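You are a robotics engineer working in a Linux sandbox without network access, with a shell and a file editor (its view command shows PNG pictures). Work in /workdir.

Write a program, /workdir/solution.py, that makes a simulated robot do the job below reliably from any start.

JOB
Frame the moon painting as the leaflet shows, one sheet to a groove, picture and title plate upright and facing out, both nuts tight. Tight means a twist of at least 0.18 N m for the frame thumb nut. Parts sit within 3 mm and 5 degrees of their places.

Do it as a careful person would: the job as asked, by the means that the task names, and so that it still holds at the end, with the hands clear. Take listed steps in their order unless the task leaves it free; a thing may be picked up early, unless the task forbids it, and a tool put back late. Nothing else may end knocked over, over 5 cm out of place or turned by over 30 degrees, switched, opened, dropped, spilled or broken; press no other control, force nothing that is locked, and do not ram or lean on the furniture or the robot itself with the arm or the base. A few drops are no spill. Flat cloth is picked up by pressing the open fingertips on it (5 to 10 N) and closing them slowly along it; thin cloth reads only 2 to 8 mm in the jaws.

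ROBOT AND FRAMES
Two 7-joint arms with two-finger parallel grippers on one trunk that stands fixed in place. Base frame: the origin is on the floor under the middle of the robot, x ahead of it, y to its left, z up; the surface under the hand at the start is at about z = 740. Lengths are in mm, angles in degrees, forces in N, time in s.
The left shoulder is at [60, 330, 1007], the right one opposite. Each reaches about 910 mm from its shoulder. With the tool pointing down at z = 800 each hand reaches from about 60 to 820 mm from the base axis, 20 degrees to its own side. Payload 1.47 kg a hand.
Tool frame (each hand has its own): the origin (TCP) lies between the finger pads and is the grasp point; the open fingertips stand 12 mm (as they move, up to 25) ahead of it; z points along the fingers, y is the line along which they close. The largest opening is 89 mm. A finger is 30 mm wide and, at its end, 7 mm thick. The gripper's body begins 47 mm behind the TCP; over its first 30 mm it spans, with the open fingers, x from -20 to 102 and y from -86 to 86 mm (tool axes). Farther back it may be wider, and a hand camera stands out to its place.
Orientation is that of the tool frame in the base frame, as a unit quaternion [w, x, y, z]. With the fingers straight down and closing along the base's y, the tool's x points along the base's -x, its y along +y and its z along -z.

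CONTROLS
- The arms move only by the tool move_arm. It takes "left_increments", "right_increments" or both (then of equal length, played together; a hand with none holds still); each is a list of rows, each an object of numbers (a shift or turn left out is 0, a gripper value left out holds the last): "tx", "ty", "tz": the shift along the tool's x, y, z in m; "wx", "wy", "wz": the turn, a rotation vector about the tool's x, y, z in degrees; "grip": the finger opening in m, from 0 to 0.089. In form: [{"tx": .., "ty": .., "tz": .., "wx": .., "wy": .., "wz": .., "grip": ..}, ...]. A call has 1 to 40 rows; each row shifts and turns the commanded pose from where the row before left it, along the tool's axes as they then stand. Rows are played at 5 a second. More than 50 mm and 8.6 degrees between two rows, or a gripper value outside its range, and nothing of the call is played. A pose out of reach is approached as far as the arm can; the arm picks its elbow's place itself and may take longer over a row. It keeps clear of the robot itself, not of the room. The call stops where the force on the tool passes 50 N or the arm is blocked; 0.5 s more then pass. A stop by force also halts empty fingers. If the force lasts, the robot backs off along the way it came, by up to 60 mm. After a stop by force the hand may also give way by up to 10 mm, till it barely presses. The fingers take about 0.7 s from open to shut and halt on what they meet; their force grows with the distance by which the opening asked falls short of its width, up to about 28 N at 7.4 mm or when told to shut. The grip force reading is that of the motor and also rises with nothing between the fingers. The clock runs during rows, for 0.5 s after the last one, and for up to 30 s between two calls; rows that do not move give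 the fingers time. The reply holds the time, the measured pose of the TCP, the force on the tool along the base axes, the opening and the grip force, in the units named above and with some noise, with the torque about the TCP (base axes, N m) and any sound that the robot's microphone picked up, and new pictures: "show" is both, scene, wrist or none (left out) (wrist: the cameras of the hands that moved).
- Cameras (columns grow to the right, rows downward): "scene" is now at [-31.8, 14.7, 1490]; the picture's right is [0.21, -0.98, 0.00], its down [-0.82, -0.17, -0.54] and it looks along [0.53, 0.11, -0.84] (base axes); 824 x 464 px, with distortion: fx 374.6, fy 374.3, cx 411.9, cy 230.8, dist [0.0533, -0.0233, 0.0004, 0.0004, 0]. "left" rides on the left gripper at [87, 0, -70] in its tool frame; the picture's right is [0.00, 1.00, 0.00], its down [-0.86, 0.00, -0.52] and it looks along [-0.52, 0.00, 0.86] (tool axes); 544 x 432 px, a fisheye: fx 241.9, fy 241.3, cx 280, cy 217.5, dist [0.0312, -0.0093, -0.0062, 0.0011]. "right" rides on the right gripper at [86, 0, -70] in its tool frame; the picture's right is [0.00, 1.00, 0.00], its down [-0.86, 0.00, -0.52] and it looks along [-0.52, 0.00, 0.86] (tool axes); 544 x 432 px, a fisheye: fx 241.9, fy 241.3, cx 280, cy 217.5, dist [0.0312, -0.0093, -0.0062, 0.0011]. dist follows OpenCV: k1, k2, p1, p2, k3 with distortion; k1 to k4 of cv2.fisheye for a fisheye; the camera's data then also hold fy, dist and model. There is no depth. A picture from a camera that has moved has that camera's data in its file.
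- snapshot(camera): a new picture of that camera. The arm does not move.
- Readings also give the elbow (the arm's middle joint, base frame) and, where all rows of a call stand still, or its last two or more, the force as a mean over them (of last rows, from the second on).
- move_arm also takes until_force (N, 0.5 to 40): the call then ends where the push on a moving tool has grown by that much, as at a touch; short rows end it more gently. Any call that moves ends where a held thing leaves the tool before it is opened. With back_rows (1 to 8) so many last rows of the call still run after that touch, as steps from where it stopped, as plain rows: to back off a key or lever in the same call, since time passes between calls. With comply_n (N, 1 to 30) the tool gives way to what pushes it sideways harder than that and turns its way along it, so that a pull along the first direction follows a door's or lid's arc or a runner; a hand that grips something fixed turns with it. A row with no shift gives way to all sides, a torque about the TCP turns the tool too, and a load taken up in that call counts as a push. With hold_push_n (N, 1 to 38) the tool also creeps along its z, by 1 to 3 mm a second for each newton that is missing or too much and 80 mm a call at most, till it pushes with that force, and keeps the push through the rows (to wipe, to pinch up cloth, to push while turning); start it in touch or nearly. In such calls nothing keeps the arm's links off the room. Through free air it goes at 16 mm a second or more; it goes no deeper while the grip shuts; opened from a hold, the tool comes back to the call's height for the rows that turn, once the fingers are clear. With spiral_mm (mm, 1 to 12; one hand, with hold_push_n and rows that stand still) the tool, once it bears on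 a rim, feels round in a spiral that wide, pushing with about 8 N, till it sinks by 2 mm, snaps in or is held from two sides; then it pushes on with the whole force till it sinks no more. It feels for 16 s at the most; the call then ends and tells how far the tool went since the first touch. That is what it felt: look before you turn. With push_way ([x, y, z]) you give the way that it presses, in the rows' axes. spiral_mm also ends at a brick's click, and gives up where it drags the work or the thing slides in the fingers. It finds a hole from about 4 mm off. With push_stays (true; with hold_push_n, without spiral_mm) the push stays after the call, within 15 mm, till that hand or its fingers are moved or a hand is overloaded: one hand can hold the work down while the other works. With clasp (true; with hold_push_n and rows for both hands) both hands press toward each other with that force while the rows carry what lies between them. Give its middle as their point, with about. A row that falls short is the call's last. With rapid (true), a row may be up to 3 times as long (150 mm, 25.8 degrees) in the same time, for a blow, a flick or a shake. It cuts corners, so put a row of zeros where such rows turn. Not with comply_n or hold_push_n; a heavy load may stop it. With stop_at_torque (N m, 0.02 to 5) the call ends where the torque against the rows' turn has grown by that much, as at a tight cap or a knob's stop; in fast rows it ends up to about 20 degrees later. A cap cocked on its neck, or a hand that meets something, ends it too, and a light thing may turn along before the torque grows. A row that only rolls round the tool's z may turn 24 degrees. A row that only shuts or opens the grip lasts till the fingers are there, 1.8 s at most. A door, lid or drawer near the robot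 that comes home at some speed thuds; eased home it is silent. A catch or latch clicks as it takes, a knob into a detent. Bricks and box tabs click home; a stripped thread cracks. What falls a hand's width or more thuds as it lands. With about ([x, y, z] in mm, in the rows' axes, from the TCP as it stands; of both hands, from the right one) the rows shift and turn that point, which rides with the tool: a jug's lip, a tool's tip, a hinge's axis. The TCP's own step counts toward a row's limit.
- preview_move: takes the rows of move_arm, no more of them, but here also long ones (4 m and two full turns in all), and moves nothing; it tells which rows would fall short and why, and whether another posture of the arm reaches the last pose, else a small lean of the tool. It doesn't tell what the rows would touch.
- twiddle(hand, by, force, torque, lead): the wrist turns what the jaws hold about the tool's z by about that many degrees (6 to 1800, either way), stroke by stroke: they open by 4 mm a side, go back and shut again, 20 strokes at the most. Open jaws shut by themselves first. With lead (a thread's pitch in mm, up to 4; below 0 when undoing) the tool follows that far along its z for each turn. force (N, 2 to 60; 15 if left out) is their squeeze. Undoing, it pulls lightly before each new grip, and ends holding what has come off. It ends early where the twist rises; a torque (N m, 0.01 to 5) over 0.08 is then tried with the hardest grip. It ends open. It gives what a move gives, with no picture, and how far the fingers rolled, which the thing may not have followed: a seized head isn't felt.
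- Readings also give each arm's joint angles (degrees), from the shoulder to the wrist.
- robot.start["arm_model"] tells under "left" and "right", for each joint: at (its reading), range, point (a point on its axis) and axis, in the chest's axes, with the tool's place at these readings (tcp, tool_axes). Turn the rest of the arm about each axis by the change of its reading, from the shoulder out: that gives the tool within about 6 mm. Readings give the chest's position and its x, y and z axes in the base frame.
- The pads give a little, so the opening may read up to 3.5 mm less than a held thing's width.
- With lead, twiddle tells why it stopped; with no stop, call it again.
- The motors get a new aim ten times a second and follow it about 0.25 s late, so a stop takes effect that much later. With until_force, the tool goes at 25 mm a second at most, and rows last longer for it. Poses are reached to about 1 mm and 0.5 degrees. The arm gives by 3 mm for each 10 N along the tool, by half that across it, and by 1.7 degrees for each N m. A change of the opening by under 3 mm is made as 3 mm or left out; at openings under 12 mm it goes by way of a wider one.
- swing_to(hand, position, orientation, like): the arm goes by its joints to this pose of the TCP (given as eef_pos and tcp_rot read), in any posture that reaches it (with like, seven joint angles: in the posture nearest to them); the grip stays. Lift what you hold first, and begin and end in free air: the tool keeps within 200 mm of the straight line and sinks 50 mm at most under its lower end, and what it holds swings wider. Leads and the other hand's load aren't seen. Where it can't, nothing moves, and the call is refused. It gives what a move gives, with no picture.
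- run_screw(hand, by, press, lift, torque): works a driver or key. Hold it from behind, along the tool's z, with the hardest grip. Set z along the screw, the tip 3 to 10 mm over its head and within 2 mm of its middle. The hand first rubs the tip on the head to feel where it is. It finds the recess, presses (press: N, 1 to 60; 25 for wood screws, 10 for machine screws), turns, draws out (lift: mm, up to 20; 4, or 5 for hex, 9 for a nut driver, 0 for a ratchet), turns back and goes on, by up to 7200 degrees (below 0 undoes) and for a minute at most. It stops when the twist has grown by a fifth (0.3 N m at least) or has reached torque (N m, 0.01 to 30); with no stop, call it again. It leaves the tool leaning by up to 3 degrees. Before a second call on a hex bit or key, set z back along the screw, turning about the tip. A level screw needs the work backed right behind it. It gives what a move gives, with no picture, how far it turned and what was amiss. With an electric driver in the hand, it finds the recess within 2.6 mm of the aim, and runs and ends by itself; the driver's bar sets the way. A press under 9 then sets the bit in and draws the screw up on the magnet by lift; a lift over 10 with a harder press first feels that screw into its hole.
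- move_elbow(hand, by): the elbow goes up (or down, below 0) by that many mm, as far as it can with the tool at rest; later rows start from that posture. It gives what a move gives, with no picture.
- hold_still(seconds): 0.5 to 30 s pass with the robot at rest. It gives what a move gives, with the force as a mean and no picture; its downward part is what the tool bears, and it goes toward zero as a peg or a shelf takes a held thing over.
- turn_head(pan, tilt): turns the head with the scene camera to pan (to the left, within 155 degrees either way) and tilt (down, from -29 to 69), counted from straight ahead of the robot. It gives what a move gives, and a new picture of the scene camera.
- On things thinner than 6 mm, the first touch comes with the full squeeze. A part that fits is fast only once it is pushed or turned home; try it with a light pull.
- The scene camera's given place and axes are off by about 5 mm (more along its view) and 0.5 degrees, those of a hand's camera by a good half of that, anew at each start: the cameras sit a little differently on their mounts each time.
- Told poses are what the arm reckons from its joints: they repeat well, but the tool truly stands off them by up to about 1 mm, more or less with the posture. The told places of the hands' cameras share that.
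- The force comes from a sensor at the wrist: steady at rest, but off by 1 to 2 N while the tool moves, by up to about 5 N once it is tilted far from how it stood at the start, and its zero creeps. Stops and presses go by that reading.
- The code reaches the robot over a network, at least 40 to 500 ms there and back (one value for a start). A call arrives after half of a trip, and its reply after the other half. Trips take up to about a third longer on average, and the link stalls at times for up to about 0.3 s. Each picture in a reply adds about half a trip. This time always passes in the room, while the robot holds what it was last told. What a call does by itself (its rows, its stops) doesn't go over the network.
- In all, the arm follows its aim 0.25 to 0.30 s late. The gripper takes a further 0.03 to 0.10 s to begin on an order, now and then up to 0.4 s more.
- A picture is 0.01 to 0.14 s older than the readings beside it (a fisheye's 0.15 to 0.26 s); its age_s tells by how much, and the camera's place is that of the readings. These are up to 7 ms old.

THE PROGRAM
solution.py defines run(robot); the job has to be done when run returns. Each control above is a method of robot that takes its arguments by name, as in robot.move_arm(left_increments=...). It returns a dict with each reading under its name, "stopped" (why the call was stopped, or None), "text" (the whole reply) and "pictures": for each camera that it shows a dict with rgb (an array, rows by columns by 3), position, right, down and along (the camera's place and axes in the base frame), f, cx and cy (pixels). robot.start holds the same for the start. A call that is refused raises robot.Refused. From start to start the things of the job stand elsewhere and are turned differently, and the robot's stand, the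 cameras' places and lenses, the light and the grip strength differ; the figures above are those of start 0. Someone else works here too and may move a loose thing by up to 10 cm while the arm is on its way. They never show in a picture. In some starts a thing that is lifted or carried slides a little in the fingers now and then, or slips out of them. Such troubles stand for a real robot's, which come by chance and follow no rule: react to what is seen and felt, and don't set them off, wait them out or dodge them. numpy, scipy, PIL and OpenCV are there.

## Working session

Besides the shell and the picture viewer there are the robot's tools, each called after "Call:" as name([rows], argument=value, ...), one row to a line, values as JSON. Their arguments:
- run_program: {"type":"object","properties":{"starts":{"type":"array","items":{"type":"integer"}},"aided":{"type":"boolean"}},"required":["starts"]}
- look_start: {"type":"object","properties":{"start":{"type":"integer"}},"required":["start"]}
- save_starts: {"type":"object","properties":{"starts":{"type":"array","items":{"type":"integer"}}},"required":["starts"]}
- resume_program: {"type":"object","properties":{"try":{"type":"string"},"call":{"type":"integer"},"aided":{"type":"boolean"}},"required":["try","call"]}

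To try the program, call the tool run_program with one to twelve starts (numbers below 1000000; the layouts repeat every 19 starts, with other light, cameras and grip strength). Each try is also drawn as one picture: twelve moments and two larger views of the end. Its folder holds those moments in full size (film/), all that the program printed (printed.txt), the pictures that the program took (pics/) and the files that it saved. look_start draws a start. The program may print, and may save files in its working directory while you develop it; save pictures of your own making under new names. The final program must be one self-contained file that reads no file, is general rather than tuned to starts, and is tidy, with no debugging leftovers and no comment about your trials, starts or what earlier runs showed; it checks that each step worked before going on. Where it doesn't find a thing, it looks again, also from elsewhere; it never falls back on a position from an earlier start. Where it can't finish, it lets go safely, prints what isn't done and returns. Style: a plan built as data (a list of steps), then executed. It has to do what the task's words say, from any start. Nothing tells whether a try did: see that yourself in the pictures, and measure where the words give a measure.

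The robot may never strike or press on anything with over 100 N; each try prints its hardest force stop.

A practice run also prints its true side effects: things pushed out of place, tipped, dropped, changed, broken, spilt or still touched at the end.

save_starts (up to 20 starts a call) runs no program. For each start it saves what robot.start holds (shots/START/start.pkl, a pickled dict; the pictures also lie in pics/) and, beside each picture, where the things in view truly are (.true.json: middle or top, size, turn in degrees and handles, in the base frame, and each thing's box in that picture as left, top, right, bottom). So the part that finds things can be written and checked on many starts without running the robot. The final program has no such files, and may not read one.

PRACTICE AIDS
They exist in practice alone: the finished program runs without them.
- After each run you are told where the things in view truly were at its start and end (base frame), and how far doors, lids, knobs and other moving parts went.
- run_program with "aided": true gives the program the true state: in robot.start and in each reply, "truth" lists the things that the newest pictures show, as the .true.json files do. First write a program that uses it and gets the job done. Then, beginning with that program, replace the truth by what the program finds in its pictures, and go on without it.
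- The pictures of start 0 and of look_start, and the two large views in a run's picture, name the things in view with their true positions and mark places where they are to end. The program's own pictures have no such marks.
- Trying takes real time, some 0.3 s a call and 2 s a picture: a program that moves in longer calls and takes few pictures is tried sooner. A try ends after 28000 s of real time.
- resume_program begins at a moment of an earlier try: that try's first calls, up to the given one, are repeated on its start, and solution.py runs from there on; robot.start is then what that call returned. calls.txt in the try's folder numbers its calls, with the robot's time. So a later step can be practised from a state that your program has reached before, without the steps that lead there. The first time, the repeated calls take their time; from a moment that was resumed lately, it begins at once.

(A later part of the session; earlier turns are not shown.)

```bash
cd /workdir && cat src/00_head* src/10_geometry* src/20_things* src/25_gripper*
```

```text
"""Frame the moon painting as the leaflet shows."""

import functools
import itertools

import cv2
import numpy as np
from scipy import ndimage
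from scipy.spatial.transform import Rotation

# ---------------------------------------------------------------- geometry
# Lengths are in mm and angles in degrees. A pose is a 4 x 4 matrix.

X, Y, Z = np.eye(3)


def vec(*values):
    return np.array(values, float)


def unit(v):
    return v / (np.linalg.norm(v, axis=-1, keepdims=True) + 1e-12)


def pose(axes=None, origin=(0, 0, 0)):
    T = np.eye(4)
    if axes is not None:
        T[:3, :3] = axes
    T[:3, 3] = origin
    return T


def shift(x=0.0, y=0.0, z=0.0):
    return pose(None, (x, y, z))


def turn(axis, degrees):
    return pose(cv2.Rodrigues(np.radians(degrees) * np.asarray(axis, float))[0])


def nudge(step):
    """The pose that shifts by step[:3] and turns by the rotation vector step[3:]."""
    return pose(cv2.Rodrigues(np.radians(np.asarray(step[3:6], float)))[0], step[:3])


def inverse(T):
    return pose(T[:3, :3].T, -T[:3, :3].T @ T[:3, 3])


def place(T, points):
    return np.asarray(points, float) @ T[:3, :3].T + T[:3, 3]


def turn_vector(axes):
    return Rotation.from_matrix(axes[:3, :3]).as_rotvec(degrees=True)


def step_of(T):
    """The shift and the rotation vector of a pose."""
    return np.r_[T[:3, 3], turn_vector(T)]


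def quaternion(T):
    return np.roll(Rotation.from_matrix(T[:3, :3]).as_quat(), 1).tolist()


def distance(S, T):
    return float(np.linalg.norm(S[:3, 3] - T[:3, 3]))


def offset(S, T):
    """The distance as seen from above."""
    return float(np.linalg.norm(S[:2, 3] - T[:2, 3]))


def angle(S, T):
    return float(np.linalg.norm(turn_vector(S[:3, :3].T @ T[:3, :3])))


def wrap(degrees):
    return (degrees + 180) % 360 - 180


def heading(v):
    return np.degrees(np.arctan2(v[..., 1], v[..., 0]))


def tilt(T):
    return np.degrees(np.arccos(np.clip(T[..., 2, 2], -1, 1)))


def level(x, y, z, yaw):
    return shift(x, y, z) @ turn(Z, yaw)


def levelled(T, z=None):
    return level(T[0, 3], T[1, 3], T[2, 3] if z is None else z, heading(T[:3, 0]))


def raised(T, height):
    return shift(z=height) @ T


def ramp(values, none, full):
    return np.clip((values - none) / (full - none), 0, 1)


def grid(*axes):
    return np.stack(np.meshgrid(*axes, indexing='ij'), -1).astype(float)


class Box:
    """A cuboid from low to high in the frame T."""

    def __init__(self, low, high, T=None):
        self.low, self.high = np.minimum(low, high).astype(float), np.maximum(low, high).astype(float)
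        self.T = np.eye(4) if T is None else T

    @property
    def middle(self):
        return self.T @ shift(*(self.low + self.high) / 2)

    @property
    def half(self):
        return (self.high - self.low) / 2

    def at(self, T):
        return Box(self.low, self.high, T @ self.T)

    def grown(self, margin):
        return Box(self.low - margin, self.high + margin, self.T)

    def local(self, points):
        return (points - self.T[:3, 3]) @ self.T[:3, :3]

    def gap(self, points):
        """Distance of each point from the box, below zero inside it."""
        q = self.local(points)
        d = np.maximum(self.low - q, q - self.high)
        return np.linalg.norm(np.maximum(d, 0), axis=-1) + np.minimum(d.max(-1), 0)

    def hides(self, eye, points, slack=1.5):
        """Whether the box lies between the eye and each point."""
        start = self.local(eye)
        ray = self.local(points) - start
        ray = np.where(np.abs(ray) < 1e-9, 1e-9, ray)
        a, b = (self.low - start) / ray, (self.high - start) / ray
        enter, leave = np.minimum(a, b).max(-1), np.maximum(a, b).min(-1)
        return (enter < leave) & (leave > 0) & (enter < 1 - slack / np.linalg.norm(ray, axis=-1))

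    def skin(self, spacing):
        """Points all over the box's faces."""
        counts = np.maximum(2, np.ceil((self.high - self.low) / spacing).astype(int) + 1)
        points = grid(*[np.linspace(a, b, n) for a, b, n in zip(self.low, self.high, counts)]).reshape(-1, 3)
        outer = (np.isclose(points, self.low) | np.isclose(points, self.high)).any(1)
        return place(self.T, points[outer])


def clearance(poses, boxes, obstacles, enough=30.0):
    """For each pose, the least gap between the boxes that ride on it and the obstacles."""
    gaps = np.full(len(poses), enough)
    mine, my_half = np.asarray(poses)[:, None] @ [box.middle for box in boxes], np.array([box.half for box in boxes])
    theirs, their_half = np.array([box.middle for box in obstacles]), np.array([box.half for box in obstacles])
    my_span = (np.abs(mine[..., :3, :3]) * my_half[:, None]).sum(-1)
    their_span = (np.abs(theirs[:, :3, :3]) * their_half[:, None]).sum(-1)
    apart = np.abs(mine[:, :, None, :3, 3] - theirs[:, :3, 3]) - my_span[:, :, None] - their_span
    i, j, k = np.nonzero(apart.max(-1) < enough)
    a, b = mine[i, j, :3, :3].transpose(0, 2, 1), theirs[k, :3, :3].transpose(0, 2, 1)
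    across = np.cross(a[:, :, None], b[:, None]).reshape(-1, 9, 3)
    across = np.where(np.linalg.norm(across, axis=2, keepdims=True) > 1e-3, unit(across), Z)
    ways = np.concatenate([a, b, across], 1)
    gap = (np.abs(ways @ (mine[i, j, :3, 3] - theirs[k, :3, 3])[..., None])
           - np.abs(ways @ a.transpose(0, 2, 1)) @ my_half[j, :, None]
           - np.abs(ways @ b.transpose(0, 2, 1)) @ their_half[k, :, None])
    np.minimum.at(gaps, i, gap.max((1, 2), initial=-np.inf))
    return gaps


# ---------------------------------------------------------------- edge models

class Edges:
    """Points on the edges of a thing, with the edge's direction and the normals of its two faces.

    A point with two normals counts where it lies on the outline, one with a single normal (a rim,
    a mark) wherever its face is seen.
    """

    def __init__(self, rows=()):
        self.rows = np.vstack([np.zeros((0, 12)), *rows])
        self.points = self.rows[:, :3]

    def __add__(self, other):
        return Edges([self.rows, other.rows])

    def at(self, T):
        rows = (self.rows.reshape(-1, 3) @ T[:3, :3].T).reshape(-1, 12)
        rows[:, :3] += T[:3, 3]
        return Edges([rows])

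    def where(self, test):
        return Edges([self.rows[test(*self.points.T)]])

    def seen_from(self, eye):
        points, along, first, second = np.split(self.rows, 4, axis=1)
        sight = unit(eye - points)
        a, b = (first * sight).sum(1), (second * sight).sum(1)
        keep = np.where(second.any(1), (a > 0) != (b > 0), a > 0.2)
        return points[keep], along[keep]


def line(start, end, spacing, first, second=(0, 0, 0), trim=1.5):
    start, end = np.asarray(start, float), np.asarray(end, float)
    length = np.linalg.norm(end - start)
    steps = np.linspace(trim, length - trim, max(2, int(length / spacing))) / length
    rest = np.tile(np.r_[unit(end - start), first, second], (len(steps), 1))
    return Edges([np.c_[start + steps[:, None] * (end - start), rest]])


def rim(x, y, z, half_x, half_y, spacing):
    corners = [vec(x + a * half_x, y + b * half_y, z) for a, b in ((-1, -1), (1, -1), (1, 1), (-1, 1))]
    return sum((line(corners[i - 1], corners[i], spacing, Z) for i in range(4)), Edges())


def circle(x, y, z, radius, count, outline=False):
    """A level circle: a mark on a face, or with outline the edge of a cylinder's end."""
    angles = np.linspace(0, 2 * np.pi, count, endpoint=False)
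    out = np.c_[np.cos(angles), np.sin(angles), 0 * angles]
    return Edges([np.c_[vec(x, y, z) + radius * out, np.cross(Z, out), np.tile(Z, (count, 1)), out * outline]])


def post(x, y, low, high, radius, spacing):
    """The outline of an upright cylinder."""
    out = [turn(Z, yaw)[:3, 0] for yaw in range(0, 360, 15)]
    feet = [vec(x, y, 0) + radius * unit(out[i - 1] + out[i]) for i in range(len(out))]
    return sum((line(foot + low * Z, foot + high * Z, spacing, out[i - 1], out[i]) for i, foot in enumerate(feet)), Edges())


def underneath(edges):
    """Edges that were drawn for a thing's top, mirrored to its bottom."""
    return edges.at(np.diag([1, 1, -1, 1]))


def both_ends(edges):
    return edges + underneath(edges)


def box_edges(box, spacing):
    edges, ends = Edges(), (box.low, box.high)
    for i in range(3):
        j, k = (i + 1) % 3, (i + 2) % 3
        if box.high[i] - box.low[i] < 4:
            continue
        for a, b in itertools.product((0, 1), repeat=2):
            start, end = box.low.copy(), box.high.copy()
            start[j] = end[j] = ends[a][j]
            start[k] = end[k] = ends[b][k]
            edges += line(start, end, spacing, np.eye(3)[j] * (2 * a - 1), np.eye(3)[k] * (2 * b - 1))
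    return edges.at(box.T)


class Shape(Box):
    """A kind of thing: its box, the edges that pictures show of it, and a few points on its outline."""

    def __init__(self, box, edges, outline=None):
        super().__init__(box.low, box.high, box.T)
        self.edges, self.outline = edges, outline or box_edges(box, box.half.sum() / 5)


def centred(*size):
    return Box(-vec(*size) / 2, vec(*size) / 2)


def lowest(shape, T):
    return (T[..., 2, :3] @ shape.edges.points.T).min(-1) + T[..., 2, 3]


def highest(shape, T):
    return (T[..., 2, :3] @ shape.edges.points.T).max(-1) + T[..., 2, 3]


# ---------------------------------------------------------------- the things of the job
# The board's frame lies in the middle of its top, x away from the robot and z up. The foot's and the
# leaflet's lie on their bases, with the same axes. The other parts have theirs in their middles.

class Stand:
    """Two slotted blocks on the board that hold a flat thing on edge. Its frame lies on the slots' floor."""

    FLOOR = 4.0

    def __init__(self, x, y, apart, depth):
        self.T, self.depth = shift(x, y, self.FLOOR), depth
        self.boxes = [Box((-15.5, at - 7, -self.FLOOR), (15.5, at + 7, depth), self.T) for at in (apart, -apart)]
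        self.edges = sum((rim(side, at, depth, 7, 7, 2) for side in (8.5, -8.5) for at in (apart, -apart)), Edges())


TABLE_HEIGHT = 740.0
BOARD = Shape(Box((-160, -400, -12), (160, 400, 0)), rim(0, 0, 0, 160, 400, 12))
SHEET_STANDS = [Stand(x, y, 50, 11) for x in (60, -40) for y in (290, -290)]
PLATE_STAND = Stand(-115, -190, 20, 5)
FIXTURES = ([box for stand in (*SHEET_STANDS, PLATE_STAND) for box in stand.boxes]
            + [Box((102, y - 3, 0), (108, y + 3, 22)) for y in (170, -170)])
LEAFLET = Shape(Box((0, -210, 0), (3, 210, 297), turn(Y, 27)), None)

FOOT_ON_BOARD, FOOT_TOP, SIDE_TOP = shift(30), 21.5, 128.0
FRAME_X, ROD_Y, ROD_TOP, POCKET_Y = 8.0, 83.8, 153.0, 81.8
SLOT_X, FLOOR = -32.1, 16.0                         # pockets and slot have their floor at the same height
GROOVES = (9.75, 3.25, -3.25, -9.75)                # from the back of the frame to its front
FOOT = Shape(Box((-45, -110, 0), (45, 110, FOOT_TOP)),
             rim(0, 0, FOOT_TOP, 44.85, 109.9, 4) + rim(SLOT_X, 0, FOOT_TOP, 1.75, 31.25, 4).where(lambda x, y, z: abs(y) < 31))
FRAME_EDGES = sum((post(FRAME_X, y, 80, ROD_TOP, 2.5, 3) for y in (ROD_Y, -ROD_Y)), FOOT.edges)
RODS = [Box((FRAME_X - 3, y - 3, FLOOR), (FRAME_X + 3, y + 3, ROD_TOP)) for y in (ROD_Y, -ROD_Y)]

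# A side has its grooves toward +x and their mouths at +z. A nut has its head at +z and a collar under it.
# The sheets and the plate face toward -x.
SIDE = Shape(centred(25, 36, 112), both_ends(circle(-2, 0, 56, 3.5, 16))
             + box_edges(centred(25, 36, 112), 3).where(lambda x, y, z: (x < 12) | (abs(y) > 13)))
SHEET = Shape(centred(2.4, 148, 105), box_edges(centred(2.4, 148, 105), 5))
RAIL = Shape(centred(40, 196, 14),
             both_ends(rim(0, 0, 7, 19.9, 97.9, 4) + circle(0, ROD_Y, 7, 2.9, 16) + circle(0, -ROD_Y, 7, 2.9, 16)))
NUT_HEAD = circle(0, 0, 7, 12.7, 24, outline=True) + underneath(circle(0, 0, 2, 12.9, 24, outline=True))
NUT = Shape(centred(26, 26, 14),
            NUT_HEAD + post(0, 0, -2, 7, 13, 3) + circle(0, 0, 7, 12.5, 32) + both_ends(circle(0, 0, 7, 2.45, 12))
            + underneath(circle(0, 0, 2, 12.5, 32) + circle(0, 0, 7, 7, 16)), NUT_HEAD)
PLATE = Shape(centred(2, 60, 22), box_edges(centred(2, 60, 22), 2))

STANDS = {SHEET: SHEET_STANDS, PLATE: [PLATE_STAND]}        # the flat things, and where they can stand


# ---------------------------------------------------------------- the gripper

GRIPPER_BODY = [Box((-31, -56, -150), (31, 56, -47)),           # the housing
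                Box((-59, -20, -140), (-25, 20, -76)),          # the cable's plug
                Box((25, -24, -115), (111, 24, -62)),           # the camera
                Box((-50, -50, -205), (50, 50, -110)),          # the wrist
                Box((-105, -105, -300), (105, 105, -205))]      # wherever the forearm may join it


def tip_reach(opening):
    """How far the fingertips stand ahead of the TCP."""
    return float(np.interp(opening, (0, 20, 36, 50, 70, 89), (24.2, 25.2, 24.8, 23.0, 18.7, 12.6)))


def finger_boxes(opening):
    """Boxes round both fingers and their links, in the tool's frame."""
    half, tip = opening / 2, tip_reach(opening)
    knuckle = min(half + 52, 87)
    boxes = []
    for side in (1, -1):
        boxes.append(Box((-15, side * half, tip - 44), (15, side * (half + 7.5), tip)))
        boxes.append(Box((-9, side * half, tip - 44), (9, side * (half + 14), tip - 9)))
        boxes.append(Box((-12, side * half, -47), (12, side * (half + 27), tip - 33)))
        boxes.append(Box((-12, side * min(half, 22), -77), (12, side * knuckle, -30)))
    return boxes


def gripper_boxes(opening):
    return GRIPPER_BODY + finger_boxes(opening)
```

```bash
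cd /workdir && cat src/30_vision* src/35_board* src/40_search* src/45_parts*
```

```text
# ---------------------------------------------------------------- pictures and the edge fit

class View:
    """A picture with its camera. For a hand's camera, tool is the hand's pose and mount the camera's on it."""

    def __init__(self, picture, mount=None, opening=None):
        self.picture = picture
        axes = np.array([picture['right'], picture['down'], picture['along']], float).T
        self.told = pose(Rotation.from_matrix(axes).as_matrix(), picture['position'])
        self.mount, self.opening = mount, opening
        self.tool = None if mount is None else self.told @ inverse(mount.told)
        self.rgb = np.ascontiguousarray(picture['rgb'], np.uint8)
        self.lab = cv2.cvtColor(self.rgb.astype(np.float32) / 255, cv2.COLOR_RGB2Lab)
        self.valid = self.clear_pixels()
        self.blockers = [] if mount is None else [box.at(self.tool) for box in finger_boxes(opening)]

    @property
    def camera(self):
        return self.told if self.mount is None else self.told @ self.mount.error

    @property
    def eye(self):
        return self.camera[:3, 3]

    def clear_pixels(self):
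        """The pixels that show the room: inside the lens's circle and not on the gripper's body."""
        height, width = self.rgb.shape[:2]
        v, u = np.mgrid[:height, :width]
        clear = (u > 2) & (v > 2) & (u < width - 3) & (v < height - 3)
        if self.mount is not None:
            clear &= np.hypot(u - self.picture['cx'], v - self.picture['cy']) < 1.08 * self.picture['f']
            clear &= v < self.picture['cy'] + 0.58 * self.picture['f']
        return clear.astype(np.uint8)

    def pixels(self, q):
        """Where points given in the camera's frame lie in the picture."""
        p, k = self.picture, self.picture['dist']
        if p['model'] == 'fisheye':
            r = np.hypot(q[..., 0], q[..., 1]) + 1e-9
            theta = np.minimum(np.arctan2(r, q[..., 2]), 1.45)
            t = theta * theta
            scale = theta * (1 + t * (k[0] + t * (k[1] + t * (k[2] + t * k[3])))) / r
            x, y = q[..., 0] * scale, q[..., 1] * scale
        else:
            depth = np.maximum(q[..., 2], 1.0)
            a, b = np.clip(q[..., 0] / depth, -1.6, 1.6), np.clip(q[..., 1] / depth, -1.2, 1.2)
            t = a * a + b * b
            scale = 1 + t * (k[0] + t * (k[1] + t * k[4]))
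            x = a * scale + 2 * k[2] * a * b + k[3] * (t + 2 * a * a)
            y = b * scale + k[2] * (t + 2 * b * b) + 2 * k[3] * a * b
        return np.stack([p['f'] * x + p['cx'], p['fy'] * y + p['cy']], -1)

    def project(self, points):
        return self.pixels(place(inverse(self.camera), points))

    def without(self, boxes):
        """A mask of the pixels that show neither the fingers nor any of the boxes."""
        clear = self.valid.copy()
        for box in (*self.blockers, *boxes):
            outline = self.project(box.grown(1).skin(max(8.0, box.half.max() / 4)))
            cv2.fillConvexPoly(clear, cv2.convexHull(outline.round().astype(np.int32)), 0)
        return clear

    def shows(self, points, blockers=()):
        """Which of the points lie in plain view."""
        seen = sample(self.valid, self.project(points), cv2.INTER_NEAREST) > 0
        for box in (*self.blockers, *blockers):
            seen &= ~box.hides(self.eye, points)
        return seen


class Mount:
    """Where a hand's camera is told to sit on the tool, and by how much it is found to be off."""

    def __init__(self, tool, picture):
        self.told = inverse(tool) @ View(picture).told
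        self.error = np.eye(4)


def sample(image, pixels, method=cv2.INTER_LINEAR):
    """The image's values at any array of pixel positions, zero outside it."""
    shape, width = pixels.shape[:-1], 1024
    flat = pixels.reshape(-1, 2).astype(np.float32)
    padded = np.vstack([flat, np.zeros((width - len(flat) % width, 2), np.float32)])
    values = cv2.remap(image, padded.reshape(-1, width, 2), None, method)
    return values.reshape(-1, *image.shape[2:])[:len(flat)].reshape(shape + image.shape[2:])


class Term:
    """Edges to be matched in one view. where(x) is the thing's pose in the camera's frame for the unknowns x."""

    def __init__(self, view, edges, where, blockers=(), weight=1.0, colour=(1.0, 2.0, 1.5), least=1.0):
        self.view, self.edges, self.where, self.blockers = view, edges, where, blockers
        self.weight, self.colour, self.least = weight, np.float32(colour), least
        self.points = self.normals = self.found = self.strength = None

    def match(self, x, reach):
        """Look for the picture's edge across each model edge, up to reach pixels away."""
        view, T = self.view, self.where(x)
        points, along = self.edges.seen_from(inverse(T)[:3, 3])
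        keep = view.shows(place(view.camera @ T, points), self.blockers)
        self.points, along = points[keep], along[keep]
        centres = view.pixels(place(T, self.points))
        along = unit(view.pixels(place(T, self.points + 0.2 * along)) - centres)
        self.normals = along[:, ::-1] * (1, -1)
        steps = np.arange(-reach - 1.0, reach + 1.01, 0.5)
        spots = centres[:, None] + steps[:, None] * self.normals[:, None]
        profile = sum(sample(view.lab, spots + d * along[:, None]) for d in (-1.5, -0.5, 0.5, 1.5)) / 4
        slope = np.linalg.norm((profile[:, 3:] - profile[:, :-3]) * self.colour, axis=2) / 1.5
        slope = np.concatenate([slope[:, :1], (slope[:, 1:] + slope[:, :-1]) / 2, slope[:, -1:]], 1)
        steps = steps[1:-1]
        peak = (slope[:, 1:-1] >= slope[:, :-2]) & (slope[:, 1:-1] > slope[:, 2:])
        merit = peak * np.minimum(slope[:, 1:-1], 8 + 0.2 * slope[:, 1:-1]) / (1 + (steps[1:-1] / reach) ** 2)
        best, rows = merit.argmax(1) + 1, np.arange(len(centres))
        before, at, after = (slope[rows, best + d] for d in (-1, 0, 1))
        offset = steps[best] + 0.25 * np.clip((before - after) / np.minimum(before - 2 * at + after, -1e-6), -1, 1)
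        self.found = centres + offset[:, None] * self.normals
        self.strength = np.clip((at - self.least) / (3 * self.least), 0, 1) * (merit.max(1, initial=0) > 0)

    def misses(self, x):
        return ((self.view.pixels(place(self.where(x), self.points)) - self.found) * self.normals).sum(1)


class Fit:
    """The unknowns x that lay the terms' edges on those of the pictures. spread is their likely size."""

    def __init__(self, terms, spread, reaches=(8, 5, 3, 2, 2)):
        spread = np.asarray(spread, float)
        self.terms, self.x = terms, np.zeros(len(spread))
        for reach in reaches:
            for term in terms:
                term.match(self.x, reach)
            slopes = np.vstack([self.slopes(term) for term in terms])
            trust = np.concatenate([term.strength * term.weight for term in terms])
            misses, start = np.concatenate([term.misses(self.x) for term in terms]), self.x
            for scale in (0.6 * reach, 0.35 * reach, 0.25 * reach, 0.25 * reach):
                weights = trust / (1 + ((misses + slopes @ (self.x - start)) / scale) ** 2) ** 2 / (1 + scale) ** 2
                normal = slopes.T @ (slopes * weights[:, None]) + np.diag(spread ** -2.0)
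                self.x = start - np.linalg.solve(normal, slopes.T @ (weights * misses) + start / spread ** 2)
        self.doubt = np.sqrt(np.diag(np.linalg.inv(normal)))
        self.hits = [term.strength * (np.abs(term.misses(self.x)) < 0.9) for term in terms]
        self.count = sum(len(hits) for hits in self.hits)
        self.support = float(sum(hits.sum() for hits in self.hits) / max(self.count, 1))

    def slopes(self, term):
        base, T = term.misses(self.x), term.where(self.x)
        slopes = np.zeros((len(base), len(self.x)))
        for i, step in enumerate(np.eye(len(self.x)) * 0.01):
            if not np.array_equal(term.where(self.x + step), T):
                slopes[:, i] = (term.misses(self.x + step) - base) / 0.01
        return slopes


# ---------------------------------------------------------------- finding the board

def find_board(views):
    """The board's rough pose: the rectangle that is least warm against the table round it. None if there is none."""
    points = grid(np.arange(-100, 1000, 4), np.arange(-900, 1000, 4), [TABLE_HEIGHT - BOARD.low[2]])[:, :, 0]
    total, count = np.zeros((2, *points.shape[:2]), np.float32)
    for view in views:
        rgb = sample(view.rgb, view.project(points)) + 4.0
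        seen = view.shows(points)
        total += seen * np.clip((rgb[..., 0] - rgb[..., 2]) / rgb.sum(2), -0.05, 0.25)
        count += seen
    patch = grid(np.arange(-400, 401, 4), np.arange(-460, 461, 4), [0])[:, :, 0]
    best = (0.04, None)
    for yaw in range(-30, 31):
        off = (np.abs(place(turn(Z, -yaw), patch)) - BOARD.half)[..., :2].max(2)
        rings = [np.float32((off * side > 2) & (off * side < 16)) for side in (1, -1)]
        (outside, seen_out), (inside, seen_in) = (
            [cv2.filter2D(np.float32(plan), -1, ring / ring.sum(), borderType=cv2.BORDER_CONSTANT)
             for plan in (total / np.maximum(count, 1), count > 0)] for ring in rings)
        score = (outside / (seen_out + 0.01) - inside / (seen_in + 0.01)) * np.minimum(seen_out, seen_in)
        where = np.unravel_index(score.argmax(), score.shape)
        if score[where] > best[0]:
            best = (score[where], level(*points[where], yaw))
    return best[1]


def calibrate(views, board):
    """Fit the board, the foot and the mounts of the hand cameras to the views. Gives the two poses and the support."""
    mounts = list(dict.fromkeys(view.mount for view in views))
    first_view = 7 + 6 * len(mounts)

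    def camera(x, number):
        view = views[number]
        own, slip = 7 + 6 * mounts.index(view.mount), first_view + 3 * number
        return shift(*x[slip:slip + 3]) @ view.camera @ nudge(x[own:own + 6])

    foot = board @ FOOT_ON_BOARD
    for reaches in ((14, 10, 6, 4), (8, 5, 3), (3, 2, 2)):
        standing = [FOOT.at(foot)] + [SHEET.at(board @ stand.T @ shift(z=52)).grown(5) for stand in SHEET_STANDS]
        terms = []
        for number, view in enumerate(views):
            terms.append(Term(view, BOARD.edges, lambda x, n=number: inverse(camera(x, n)) @ board @ level(*x[:4]), standing))
            if reaches[0] < 10:
                terms.append(Term(view, FOOT.edges, lambda x, n=number: inverse(camera(x, n)) @ foot @ level(*x[4:6], x[2], x[6]),
                                  standing[1:]))
        fit = Fit(terms, [10, 10, 4, 2, 5, 5, 2] + [3, 3, 3, 0.4, 0.4, 0.4] * len(mounts) + [0.7] * 3 * len(views), reaches)
        for number, mount in enumerate(mounts):
            mount.error = mount.error @ nudge(fit.x[7 + 6 * number:13 + 6 * number])
        board = board @ level(*fit.x[:4])
        foot = board @ FOOT_ON_BOARD if reaches[0] >= 10 else foot @ level(*fit.x[4:6], fit.x[2], fit.x[6])
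    return board, foot, fit.support


# ---------------------------------------------------------------- searching for loose things by colour

def tints(view, board):
    """Each pixel's redness, yellowness and lightness, relative to the board's colour in this picture."""
    points = place(board, grid(np.arange(-150, 151, 10), np.arange(-390, 391, 10), [0]).reshape(-1, 3))
    logs = np.log(cv2.GaussianBlur(view.rgb.astype(np.float32), (0, 0), 0.6) + 6)
    seen = sample(logs, view.project(points[view.shows(points)]))
    if len(seen) < 20:
        seen = logs[view.valid > 0]
    warmth = seen[:, 0] - seen[:, 1]
    red, green, blue = np.moveaxis(logs - np.median(seen[warmth <= np.percentile(warmth, 60)], 0), 2, 0)
    return red - green, green - blue, green


def walnut(redness, yellowness, lightness):
    brown = ramp(redness, 0.06, 0.13) * ramp(redness - yellowness, -0.05, 0.01) * ramp(lightness, 0.25, 0.08)
    return np.maximum(brown, ramp(lightness, -0.8, -1.2) * ramp(redness, 0.0, 0.08))


def brass(redness, yellowness, lightness):
    return np.maximum(ramp(yellowness - 1.5 * redness, 0.04, 0.2), 0.6 * ramp(lightness - redness, 0.4, 0.55))


def paper(redness, yellowness, lightness):
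    return ramp(lightness, 0.05, 0.25) * ramp(redness + yellowness, 0.33, 0.24)


class Search:
    """Where a colour shows in the views. The known boxes are left out, and nothing can lie in a solid one."""

    def __init__(self, views, colour, board, known=(), solid=()):
        self.views, self.board, self.known, self.maps = views, board, [*known, *solid], []
        self.chance = np.random.default_rng(0)
        for view in views:
            clear = view.without(known)
            self.maps.append(np.dstack([colour(*tints(view, board)) * clear, clear]).astype(np.float32))

    def share(self, points):
        """For each point, the share of the views that show the colour there."""
        total = sum(sample(image, view.project(points)) for view, image in zip(self.views, self.maps))
        return total[..., 0] / (total[..., 1] + 0.3)

    def contrast(self, shape, poses, depth):
        """For each pose of a shape, how much more of the colour lies just inside its outline than outside."""
        points, _, first, second = np.split(shape.outline.rows, 4, axis=1)
        out = depth * unit(first + second)
        inner = place(shape.T, shape.local(points - out).clip(shape.low + 1, shape.high - 1))
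        turns, centres = poses[:, :3, :3], poses[:, :3, 3]
        probes = np.float32(np.stack([inner, points + out])[:, None] @ turns.transpose(0, 2, 1) + centres[:, None])
        total, count = np.zeros((2, len(poses)))
        for view, image in zip(self.views, self.maps):
            eyes = ((view.eye - centres)[:, None] @ turns)[:, 0]
            a, b = (eyes @ normal.T > (normal * points).sum(1) for normal in (first, second))
            i, j = np.nonzero(a != b)
            inside, outside = sample(image, view.project(probes[:, i, j]))
            weight = inside[:, 1] * (200 / np.linalg.norm(eyes, axis=1))[i]
            total += np.bincount(i, weight * (inside[:, 0] - outside[:, 0] - 0.3 * (1 - outside[:, 1])), len(poses))
            count += np.bincount(i, weight, len(poses))
        return total / (count + 0.25 * len(points))

    def climb(self, shape, poses, spread, depth):
        """The pose of most contrast that random steps from these lead to, with that contrast."""
        def merits(depth):
            overlap = -clearance(poses, [shape], self.known, 0) if self.known else 0
            return self.contrast(shape, poses, depth) - ramp(overlap, 4, 20)

        for scale in (1.0, 0.8, 0.6, 0.45, 0.3, 0.2, 0.15):
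            poses = poses[np.repeat(np.argsort(-merits(max(depth * scale, 2.5)))[:int(3 + 22 * scale)], 16)]
            steps = self.chance.normal(0, scale, (len(poses), 6)) * spread * (np.arange(len(poses)) % 16 > 0)[:, None]
            poses = poses @ [nudge(step) for step in steps]
        scores = merits(2.5)
        return float(scores.max()), poses[scores.argmax()]

    def resting_poses(self, shape, places):
        """Poses in which a shape may rest at the places: most on a face or an edge, on the board or the table."""
        count, chance = len(places), self.chance
        angles = np.c_[chance.uniform(0, 360, count), chance.uniform(-30, 90, count).clip(0), 90 * chance.integers(0, 2, count)]
        angles[::4, 1] = 90
        poses = np.tile(np.eye(4), (count, 1, 1))
        poses[:, :3, :3] = Rotation.from_euler('ZYZ', angles, degrees=True).as_matrix()
        poses[:, 2, 3] = self.board[2, 3] - lowest(shape, poses) + BOARD.low[2] * chance.integers(0, 2, count)
        poses[:, :2, 3] = places[:, :2]
        poses[::5, :3, :3], poses[::5, :3, 3] = Rotation.random(len(poses[::5]), chance).as_matrix(), places[::5]
        return poses

    def rough_poses(self, shape, region):
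        """Poses of a shape, each with its contrast, from the places in the region that are fullest of the colour."""
        half, size = shape.half, np.clip(shape.half.min(), 5, 10)
        cell, levers = 0.7 * min(size, 6.0), np.sqrt(half @ half - half ** 2)
        points = place(region.T, grid(*[np.arange(a, b, cell) for a, b in zip(region.low, region.high)]))
        weights = ndimage.uniform_filter(self.share(points) ** 4, 3).astype(float).clip(0)
        points, weights = points[weights > 0.003], weights[weights > 0.003]
        for box in self.known:
            weights *= box.gap(points) > 5
        while weights.max(initial=0) > 0.03:
            away = np.linalg.norm(points - points[weights.argmax()], axis=1)
            near = weights * (away < half.max() + 10)
            poses = self.resting_poses(shape, self.chance.choice(points, 3000, p=near / near.sum()))
            contrast, T = self.climb(shape, poses, np.r_[2 + half / 7, 290 / levers], 0.6 * size)
            yield contrast, T
            weights[(shape.at(T).gap(points) < 12) | (away < 20)] = 0
            weights[near > 0] *= 0.5


def find_leaflet(views, board):
    """The pose of the leaflet, which stands beyond the board. None if it is not seen."""
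    search = Search(views, paper, board)
    places = grid(np.arange(170, 430, 20), np.arange(-300, 301, 30), [BOARD.low[2]], np.arange(-40, 41, 10)).reshape(-1, 4)
    score, T = search.climb(LEAFLET, board @ [level(*where) for where in places], vec(8, 12, 0, 0, 0, 4), 20)
    return T if score > 0.15 else None


# ---------------------------------------------------------------- locating the parts

def locate(edges, T, views, blockers, spread, reaches=(8, 5, 3, 2, 2), pivot=None):
    """The pose near T that lays the edges on those of the views, and the fit.

    spread tells how far it may be off: shifts and turns in the pivot's frame, else in the room's axes.
    """
    pivot = pose(None, T[:3, 3]) if pivot is None else pivot
    rest, slips = inverse(pivot) @ T, len(views) > 1

    def in_view(number):
        seen = inverse(views[number].camera) @ pivot
        return lambda x: seen @ nudge(x[:6] + (np.r_[x[6 + 3 * number:9 + 3 * number], 0, 0, 0] if slips else 0)) @ rest

    terms = [Term(view, edges, in_view(number), blockers) for number, view in enumerate(views)]
    fit = Fit(terms, [*spread] + [0.5] * 3 * len(views) * slips, reaches)
    return pivot @ nudge(fit.x[:6]) @ rest, fit


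def at_height(T, z, eye):
    """The pose slid along the line of sight to a height. One view tells a small thing's distance poorly."""
    return pose(T[:3, :3], eye + (T[:3, 3] - eye) * (z - eye[2]) / (T[2, 3] - eye[2]))


def nearest_views(views, T, count):
    views = [view for view in views if view.shows(T[None, :3, 3])[0]]
    return sorted(views, key=lambda view: distance(view.camera, T))[:count]


def squared(T, up):
    """The turn next to that of T in which its axis number up is plumb."""
    way = T[:3, up] * np.sign(T[2, up])
    return turn(unit(np.cross(way, Z)), np.degrees(np.arccos(min(way[2], 1.0)))) @ pose(T[:3, :3])


def laid_flat(shape, T, board):
    """The pose next to T in which the shape lies on a face, on the board or on the table beside it."""
    up = 2 if shape is NUT or shape is RAIL else int(np.abs(T[2, :3]).argmax())
    on_board = (np.abs(BOARD.at(board).local(T[:3, 3]))[:2] < BOARD.high[:2]).all()
    height = board[2, 3] + shape.half[up] + (0 if on_board else BOARD.low[2])
    return shift(T[0, 3], T[1, 3], height) @ squared(T, up)


def straightened(shape, T):
    """The pose of a leaning thing once it is set straight on its lower edge."""
    up = int(np.abs(T[2, :3]).argmax())
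    return shift(*T[:3, 3] + shape.half[up] * (Z - np.sign(T[2, up]) * T[:3, up])) @ squared(T, up)


def pin_down(shape, rough, views, blockers, board):
    """The exact pose of a loose part and its support. It lies flat unless the views speak against that."""
    if shape is NUT:
        flats = [pose(None, rough[:3, 3]) @ turn(Y, leaning) for leaning in (0, 180)]
        starts = [pose(turn(Z, yaw)[:3, :3], place(rough, 2.5 * Z)) @ turn(Y, leaning) @ shift(z=-2.5)
                  for yaw in range(0, 360, 45) for leaning in range(25, 180, 26)]
    else:
        flats, steps = [rough], np.random.default_rng(0).normal(0, (3, 3, 4, 6, 6, 12), (30, 6))
        starts = [rough @ turn(Z, 90 * (n % 3 == 1)) @ nudge(step * (n > 1)) for n, step in enumerate(steps)]
    fits = [locate(shape.edges, laid_flat(shape, T, board), views, blockers, (4, 4, 0.5, 0.2, 0.2, 8)) for T in flats]
    best, fit = max(fits, key=lambda entry: entry[1].support)
    support, to_beat = fit.support, fit.support + 0.08
    for start in starts:
        if to_beat > 0.88:
            break
        T, fit = locate(shape.edges, start, views, blockers, (4, 4, 4, 8, 8, 8), (6, 4, 3, 2, 2))
        if fit.support > to_beat:
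            best, support, to_beat = T, fit.support, fit.support
    return best, support


def ribbing(views, T, face, blockers):
    """How strongly a face of a side (+1 or -1 along its x) is striped by grooves. None if it is not seen."""
    across = np.arange(-13, 13, 0.5)
    points = place(T, grid([12.5 * face], across, np.arange(-48, 49, 4))[0])
    wave = np.exp(2j * np.pi * across / (GROOVES[0] - GROOVES[1])) * np.hanning(len(across))
    strengths = []
    for view in views:
        pixels = view.project(points)
        seen = view.shows(points, blockers).all(0) & (face * unit(view.eye - points[0]) @ T[:3, 0] > 0.2)
        along = unit(np.gradient(pixels[0], axis=0))[:, ::-1] * (1, -1)
        seen &= np.abs(((pixels[-1] - pixels[0]) * along).sum(1)) > 14
        if seen.sum() > 5:
            shade = np.log(sample(view.rgb.mean(2, dtype=np.float32), pixels[:, seen]) + 8).mean(1)
            strengths.append(abs((shade - shade.mean()) @ wave) / np.abs(wave).sum())
    return float(np.mean(sorted(strengths)[-2:])) if strengths else None
```

```bash
cd /workdir && cat src/47_flats* src/50_hand*
```

```text
# ---------------------------------------------------------------- the sheets and the plate in pictures

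class OutlineSearch(Search):
    """Where the views show straight edges of any colour.

    The tall boxes are left out. Of the low ones, on which a thing may lie, only their own edges are.
    """

    WAYS = 12                       # the directions of an edge that are told apart

    def __init__(self, views, board, tall, low, solid):
        self.views, self.board, self.known, self.maps = views, board, solid, []
        self.chance = np.random.default_rng(0)
        rims = np.vstack([box_edges(box, 1).points for box in low])
        for view in views:
            clear = view.without(tall)
            for u, v in view.project(rims[view.shows(rims, low)]).round().astype(int):
                clear[v - 2:v + 3, u - 2:u + 3] = 0
            self.maps.append((self.features(view, clear), clear))

    def features(self, view, clear):
        """For each direction, how far each pixel is from an edge that runs that way."""
        lab = cv2.GaussianBlur(view.lab * np.float32((1, 2, 1.5)), (0, 0), 0.8)
        down, right = np.gradient(lab, axis=(0, 1))
        v, u = np.mgrid[-8:9, -8:9]
        ways = [(np.cos(a), np.sin(a)) for a in np.arange(self.WAYS) * np.pi / self.WAYS]
        steps = []
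        for c, s in ways:
            kernel = np.exp(-((u * c + v * s) / 5) ** 2 - ((v * c - u * s) / 0.6) ** 2)
            steps.append(np.linalg.norm(cv2.filter2D(np.float32(down * c - right * s), -1, kernel / kernel.sum()), axis=2))
        strongest = cv2.dilate(np.max(steps, 0), np.ones((5, 5)))
        edges = [(step > 0.5) & (step > 0.85 * strongest) & (clear > 0) for step in steps]
        return np.array([cv2.distanceTransform(np.uint8(~edge), cv2.DIST_L2, 3) for edge in edges])

    def probes(self, points, along, out, depth):
        return points, points + along

    def evidence(self, distances, pixels, depth):
        """How near each point of a rim is to an edge that runs its way."""
        here, ahead = pixels
        way = np.round(heading(ahead - here) * self.WAYS / 180).astype(int) % self.WAYS
        u, v = np.moveaxis(np.clip(here.round().astype(int), 0, np.array(distances.shape[:0:-1]) - 1), 2, 0)
        return ramp(distances[way, v, u], 1.5 * depth, 0)

    def contrast(self, shape, poses, depth):
        """For each pose of a flat shape, the share of its rim that the views show."""
        points, along, first, second = np.split(shape.outline.where(lambda x, y, z: x < 0).rows, 4, axis=1)
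        probes = np.stack(self.probes(points, along, (first + second) * (0, 1, 1), depth))
        probes = np.float32(probes[:, None] @ poses[:, :3, :3].transpose(0, 2, 1) + poses[:, None, :3, 3])
        total, count = np.zeros((2, len(poses)))
        for view, (features, clear) in zip(self.views, self.maps):
            pixels = view.project(probes)
            face_on = np.abs((unit(view.eye - poses[:, :3, 3]) * poses[:, :3, 0]).sum(1))
            weight = sample(clear, pixels, cv2.INTER_NEAREST).min(0) * ramp(face_on, 0, 0.3)[:, None]
            total += (weight * self.evidence(features, pixels, depth)).sum(1)
            count += weight.sum(1)
        return total / (count + 0.5 * len(points))

    def landings(self, shape, dropped, floor, scatter, count=20000):
        """Poses in which a flat thing may have come to rest after a fall from a pose."""
        chance = self.chance
        yaws = heading(dropped[:3, 1]) - 90 + chance.normal(0, scatter / 2.5, count) + 90 * (chance.random(count) < 0.25)
        tilts = np.where(chance.random(count) < 0.65, chance.normal(90, 12, count), chance.uniform(0, 180, count))
        angles = np.c_[yaws, tilts, chance.normal(0, 5 + scatter / 10, count)]
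        poses = np.tile(np.eye(4), (count, 1, 1))
        poses[:, :3, :3] = Rotation.from_euler('ZYZ', angles, degrees=True).as_matrix()
        poses[::10, :3, :3] = Rotation.random(count // 10, chance).as_matrix()
        poses[1::20, :3, :3] = dropped[:3, :3]
        poses[:, 2, 3] = floor - lowest(shape, poses) + chance.uniform(-8, 16, count).clip(0)
        poses[:, :2, 3] = dropped[:2, 3] + chance.normal(0, scatter, (count, 2))
        return poses

    def guesses(self, shape, likely, floor, scatters):
        """Rough poses of a flat thing that is near a likely pose, or has fallen from the first by the scatters."""
        spread = np.r_[5, 5, 5, vec(3, 6, 5) * (70 / shape.half[1]) ** 0.5]
        seeds = [T[None] for T in likely] * 2 + [self.landings(shape, likely[0], floor, scatter) for scatter in scatters]
        return likely + [self.climb(shape, poses, spread, 8)[1] for poses in seeds]


class GlassSearch(OutlineSearch):
    """The pane's edges are faint, but what is seen through it is a little less red than what is beside it."""

    def features(self, view, clear):
        return cv2.GaussianBlur(tints(view, self.board)[0], (0, 0), 1)

    def probes(self, points, along, out, depth):
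        return points - (2 + depth) * out, points + (2 + depth) * out

    def evidence(self, redness, pixels, depth):
        inside, outside = sample(redness, pixels)
        return np.clip((outside - inside) / 0.025, -1, 1) * (np.abs(outside - inside) < 0.11)


def jaw_middle(view):
    """Where along the tool's y a view shows the middle between the shut fingers: they mirror each other."""
    across = np.arange(-180, 181) / 10
    shade = sample(view.lab[..., 0], view.project(place(view.tool, grid([15], across, np.arange(-10, 22))[0])))
    slopes = np.abs(np.gradient(np.minimum(shade, 40), axis=0))
    echo = sum(np.convolve(row, row, 'same') for row in slopes.T)
    return across[(echo * (np.abs(across) < 7)).argmax()] / 2


def face_tints(view, T, across, up, board):
    """The tints at a grid of points on the face of a flat thing."""
    pixels = view.project(place(T, grid([-1], across, up)[0]))
    return [sample(tint, pixels) for tint in tints(view, board)]


def sky(view, T, board):
    """How much bluer a sheet's face is above than below, as that of the upright painting is."""
    yellowness = face_tints(view, T, np.arange(-50, 51, 5), np.arange(-35, 36, 5), board)[1]
    return np.median(yellowness[:, :5]) - np.median(yellowness[:, -5:])


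def lettering(view, T, board):
    """How much darker the plate's face is just above its middle, where its title is."""
    shade = face_tints(view, T, np.arange(-14, 15), np.arange(-2, 8), board)[2].mean(0)
    return (shade[0] + shade[-1]) / 2 - shade[3:7].mean()


def face_up(T, sign, enough, views, blockers, board):
    """Of the four poses with the same outline as T, the one in which the views show the sign on the face.

    Where none shows enough of it, the face is taken to be the side that is not seen, and not upright.
    """
    def rating(P):
        facing = [view for view in views if unit(P[:3, 3] - view.eye) @ P[:3, 0] > 0.3
                  and view.shows(P[None, :3, 3], blockers)[0]]
        return max((sign(view, P, board) for view in facing), default=enough - P[2, 2] / 1000)

    return max((T @ turn(axis, by) for axis, by in ((X, 0), (Z, 180), (X, 180), (Y, 180))), key=rating)


def sheet_names(view, poses, board):
    """Which sheet stands at each of the four poses, by a view of their faces."""
    likeness = []
    for T in poses:
        redness, yellowness, _ = face_tints(view, T, np.arange(-50, 51, 5), np.arange(-30, 31, 5), board)
        border = face_tints(view, T, np.r_[-74:-57, 58:75], np.arange(-30, 31, 5), board)
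        likeness.append({'backing board': np.median(redness), 'painting': -2 * np.percentile(yellowness, 20),
                         'mount': 0.5 * paper(*border).mean(), 'pane': -np.median(redness)})
    return max(itertools.permutations(likeness[0]),
               key=lambda names: sum(entry[name] for entry, name in zip(likeness, names)))


# ---------------------------------------------------------------- moving a hand

DOWN = turn(Y, 180)                 # fingers down, the hand's camera toward the robot


class Trouble(Exception):
    """A step did not go as planned."""


class Slipped(Trouble):
    """The held thing has left the fingers."""


def pointing_down(x, y, z, yaw, pitch=0.0):
    """A pose of the tool. Pitch leans it over to its camera's side."""
    return level(x, y, z, yaw) @ turn(Y, -pitch) @ DOWN


def twist(T):
    """The yaw that a tool, or each of them, would have if it were set upright by the shortest way."""
    x, z = T[..., :3, 0], T[..., :3, 2]
    return heading(-x - x[..., 2:] / (1.000001 - z[..., 2:]) * z)


def lean(T):
    """The rotation vector that leans an upright tool over to this one."""
    return unit(np.cross(-Z, T[:3, 2])) * tilt(T @ DOWN)


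def between(S, T, step=40.0, extra_twist=0.0):
    """Poses along the straight way from S to T, the last being T."""
    first, last = (np.r_[P[:3, 3], lean(P)] for P in (S, T))
    by = wrap(twist(T) - twist(S)) + extra_twist
    count = int(max(distance(S, T) / step, (abs(by) + np.linalg.norm(last[3:] - first[3:])) / 7.5)) + 1
    return [nudge(first + s * (last - first)) @ turn(Z, twist(S) + s * by) @ DOWN for s in np.arange(1, count + 1) / count]


def rows_through(start, poses):
    rows = []
    for T in poses:
        values = step_of(inverse(start) @ T) / (1000, 1000, 1000, 1, 1, 1)
        rows.append({key: float(value) for key, value in zip(('tx', 'ty', 'tz', 'wx', 'wy', 'wz'), values)})
        start = T
    return rows


class Hand:
    """One arm with its gripper and camera."""

    ARM_LENGTH, WRIST_BEHIND, WRIST_OFFSET = 649.0, 247.0, 76.0

    def __init__(self, robot, name):
        self.robot, self.name, self.reply = robot, name, robot.start
        self.sign = 1 if name == 'left' else -1
        self.mount = Mount(self.pose, robot.start['pictures'][name])
        self.shoulder = vec(*robot.start['chest position']) + robot.start['arm_model'][name]['point'][0]
        self.rest = shift(*self.shoulder) @ pointing_down(220, 240 * self.sign, 90, 130 * self.sign)
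        self.aim, self.trust = self.pose, 1     # the commanded pose, and the number of readings it rests on
        self.posture = self.joints[:6]          # an easy posture of the arm
        self.least_opening = -np.inf            # below this, what it held is gone

    def reading(self, key):
        return np.array(self.reply[f'{self.name}_{key}'], float)

    @property
    def pose(self):
        w, x, y, z = self.reading('tcp_rot')
        return pose(Rotation.from_quat([x, y, z, w]).as_matrix(), self.reading('eef_pos'))

    @property
    def opening(self):
        return float(self.reading('opening'))

    @property
    def joints(self):
        return self.reading('joint angles')

    @property
    def wound_up(self):
        """Whether the shoulder has worked itself round toward the end of its range."""
        return abs(self.joints[0]) > 110 or abs(self.joints[2]) > 110

    @property
    def wrench(self):
        return np.r_[self.reading('contact_force'), self.reading('wrist_torque')]

    # What the arm can reach

    def spare_reach(self, T):
        """By how much the arm is longer than it needs to be for this pose, or for each of these."""
        T = np.asarray(T)
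        way = T[..., :3, 2]
        to_wrist = T[..., :3, 3] - self.WRIST_BEHIND * way - self.shoulder
        across = unit(to_wrist - (to_wrist * way).sum(-1, keepdims=True) * way)
        return self.ARM_LENGTH - np.linalg.norm(to_wrist - self.WRIST_OFFSET * across, axis=-1)

    def within_reach(self, T, spare=15.0):
        """The pose, drawn toward the shoulder as far as need be."""
        inward = unit((self.shoulder - T[:3, 3]) * (1, 1, 0))
        poses = [shift(*inward * back) @ T for back in range(0, 500, 5)]
        return poses[int(np.argmax(self.spare_reach(poses) > spare))]

    def bearing(self, T):
        return heading(T[..., :3, 3] - self.shoulder)

    def roll(self, T):
        """About where the last joint stands at this pose, or at each of these."""
        return (self.sign * (twist(T) - self.bearing(T))) % 360 - 180

    def effort(self, poses):
        """How awkward each pose is for this arm; infinite where it is out of the question."""
        spare, roll, leaning = self.spare_reach(poses), np.abs(self.roll(poses)), tilt(poses @ DOWN)
        effort = 3 * ramp(spare, 70, 10) - spare / 400 + 3 * ramp(roll, 110, 175) + (leaning / 25) ** 2
        return np.where((spare > 10) & (roll < 175) & (leaning < 62), effort, np.inf)

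    def winding(self, S, T, roll=None):
        """The whole turn to add on the way from S to T so that the last joint stays in its range."""
        roll = self.roll(S) if roll is None else roll + wrap(self.roll(S) - roll)
        by = self.sign * (self.roll(T) - roll) + wrap(self.bearing(T) - self.bearing(S))
        return 360 * round((by - wrap(twist(T) - twist(S))) / 360)

    def reaches(self, *legs):
        """Whether the robot says that it can go along these lists of poses from where it is."""
        poses = [leg[i] for leg in legs for i in np.unique(np.linspace(len(leg) - 1, 0, 40 // len(legs)).astype(int))]
        try:
            reply = self.robot.preview_move(**{f'{self.name}_increments': rows_through(self.aim, poses)})
        except self.robot.Refused:
            return False
        return 'fall short' not in reply['text']

    def can_visit(self, stops):
        """Whether the arm can go to these poses one after the other."""
        starts, rolls = [self.pose, *stops[:-1]], [self.joints[6]] + [None] * len(stops)
        return self.reaches(*[between(S, T, 80, self.winding(S, T, roll)) for S, T, roll in zip(starts, stops, rolls)])

    # Moves

    def call(self, control, **arguments):
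        """One call to the robot. Gives why it stopped, or ''."""
        try:
            self.reply = getattr(self.robot, control)(**arguments)
        except self.robot.Refused as refusal:
            raise Trouble(f'the {self.name} arm refused a move: {refusal}') from None
        self.aim, self.trust = self.pose, 1
        stopped = self.reply['stopped'] or ''
        if 'left the tool' in stopped or self.opening < self.least_opening:
            self.least_opening = -np.inf
            raise Slipped(f'it slipped out of the {self.name} hand')
        return stopped

    def play(self, rows, **options):
        return self.call('move_arm', **{f'{self.name}_increments': rows}, **options)

    def stay(self, rows, **options):
        """Play rows that leave the commanded pose as it is."""
        known = self.aim, self.trust
        if not self.play(rows, **options):
            self.aim, self.trust = known

    def look(self):
        self.stay([{}], show='wrist')
        return View(self.reply['pictures'][self.name], self.mount, self.opening)

    def grip(self, opening):
        self.least_opening = -np.inf
        self.stay([{'grip': opening / 1000}, {}])

    def follow(self, poses, **options):
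        """Pass through the poses. True if a touch (until_force) ended the move."""
        for first in range(0, len(poses), 40):
            start, trust, part = self.aim, self.trust, poses[first:first + 40]
            stopped = self.play(rows_through(start, part), **options)
            if "on the row's line" in stopped:
                near, way = min(part, key=lambda T: distance(T, self.pose)), unit((part[-1] - start)[:3, 3])
                self.aim, self.trust = shift(*way * (way @ (self.pose - near)[:3, 3])) @ near, trust
            if 'as much as was asked' in stopped:
                return True
            if stopped or distance(self.pose, part[-1]) > 12 or angle(self.pose, part[-1]) > 4:
                raise Trouble(f'the {self.name} hand did not get to its pose {stopped}'.strip())
            if distance(self.pose, part[-1]) < 2.5 and angle(self.pose, part[-1]) < 1:
                self.trust = min(trust + 1, 6)
                self.aim = part[-1] @ nudge(step_of(inverse(part[-1]) @ self.pose) / self.trust)
        return False

    def move(self, T, step=40.0):
        self.follow(between(self.aim, T, step))

    def rise(self, T):
        """Go toward a pose higher up, as far as the arm can."""
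        if stopped := self.play(rows_through(self.aim, between(self.aim, self.within_reach(T, 3), 15)[:40])):
            raise Trouble(f'the {self.name} hand cannot rise: {stopped}')

    def settle(self, T, **options):
        """Go exactly to a pose nearby. The arm falls short along its last way, so that way is straight down."""
        return self.follow(between(self.aim, raised(T, 8), 15) + [raised(T, 4), T], **options)

    def touch(self, T, force, step=2.5):
        """Go toward T until something pushes back with the force. True if it did."""
        return self.follow(between(self.aim, T, step), until_force=force)

    def press(self, force, poses=(), **options):
        """Sink straight down until the tool bears with the force, and keep it so on the way through the poses."""
        rows = rows_through(self.aim, poses) or [{}] * 3
        self.play(rows, hold_push_n=float(force), push_way=list(-self.pose[2, :3]), **options)

    def swing_to_rest(self):
        like = [*self.posture, self.roll(self.rest)]
        self.call('swing_to', hand=self.name, position=self.rest[:3, 3].tolist(), orientation=quaternion(self.rest),
                  like=[float(joint) for joint in like])

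    def ways(self, goal, boxes, obstacles, passed):
        """Clear ways to the goal for the boxes on the tool: up, across and down.

        On a long way across they also keep clear of the passed boxes.
        """
        start = self.aim
        ends = clearance([start, goal], boxes, obstacles)
        lowest, extra = max(start[2, 3], goal[2, 3]), self.winding(start, goal, self.joints[6])
        far = np.hypot(*(goal - start)[:2, 3]) > 40 or angle(start, goal) > 20 or extra
        for room, slant in itertools.product((25, 14, 6), (0, 0.7)):
            for rise in range(0, 300, 20):
                up, down = (self.within_reach(shift(*(lowest + rise - T[2, 3]) * (Z - slant * T[:3, 2] * (1, 1, 0))) @ T, 6)
                            for T in (start, goal))
                checks = ((between(start, up, 10), obstacles, min(ends[0] - 1, room)),
                          (between(up, down, 15, extra), obstacles + passed * bool(far), room if far else min(*ends - 1, room)),
                          (between(down, goal, 10), obstacles, min(ends[1] - 1, room)))
                if all(clearance(poses, boxes, others).min() >= need for poses, others, need in checks):
                    yield between(start, up, 20), between(up, down, 35, extra), between(down, goal, 20)
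                    break

    def travel(self, goal, obstacles, passed=(), load=()):
        """Go to the goal clear of the obstacles. False, with no move made, if there is no way."""
        for legs in self.ways(goal, gripper_boxes(self.opening) + list(load), obstacles, list(passed)):
            if self.reaches(*legs):
                self.follow([T for leg in legs for T in leg])
                return True
        return False
```

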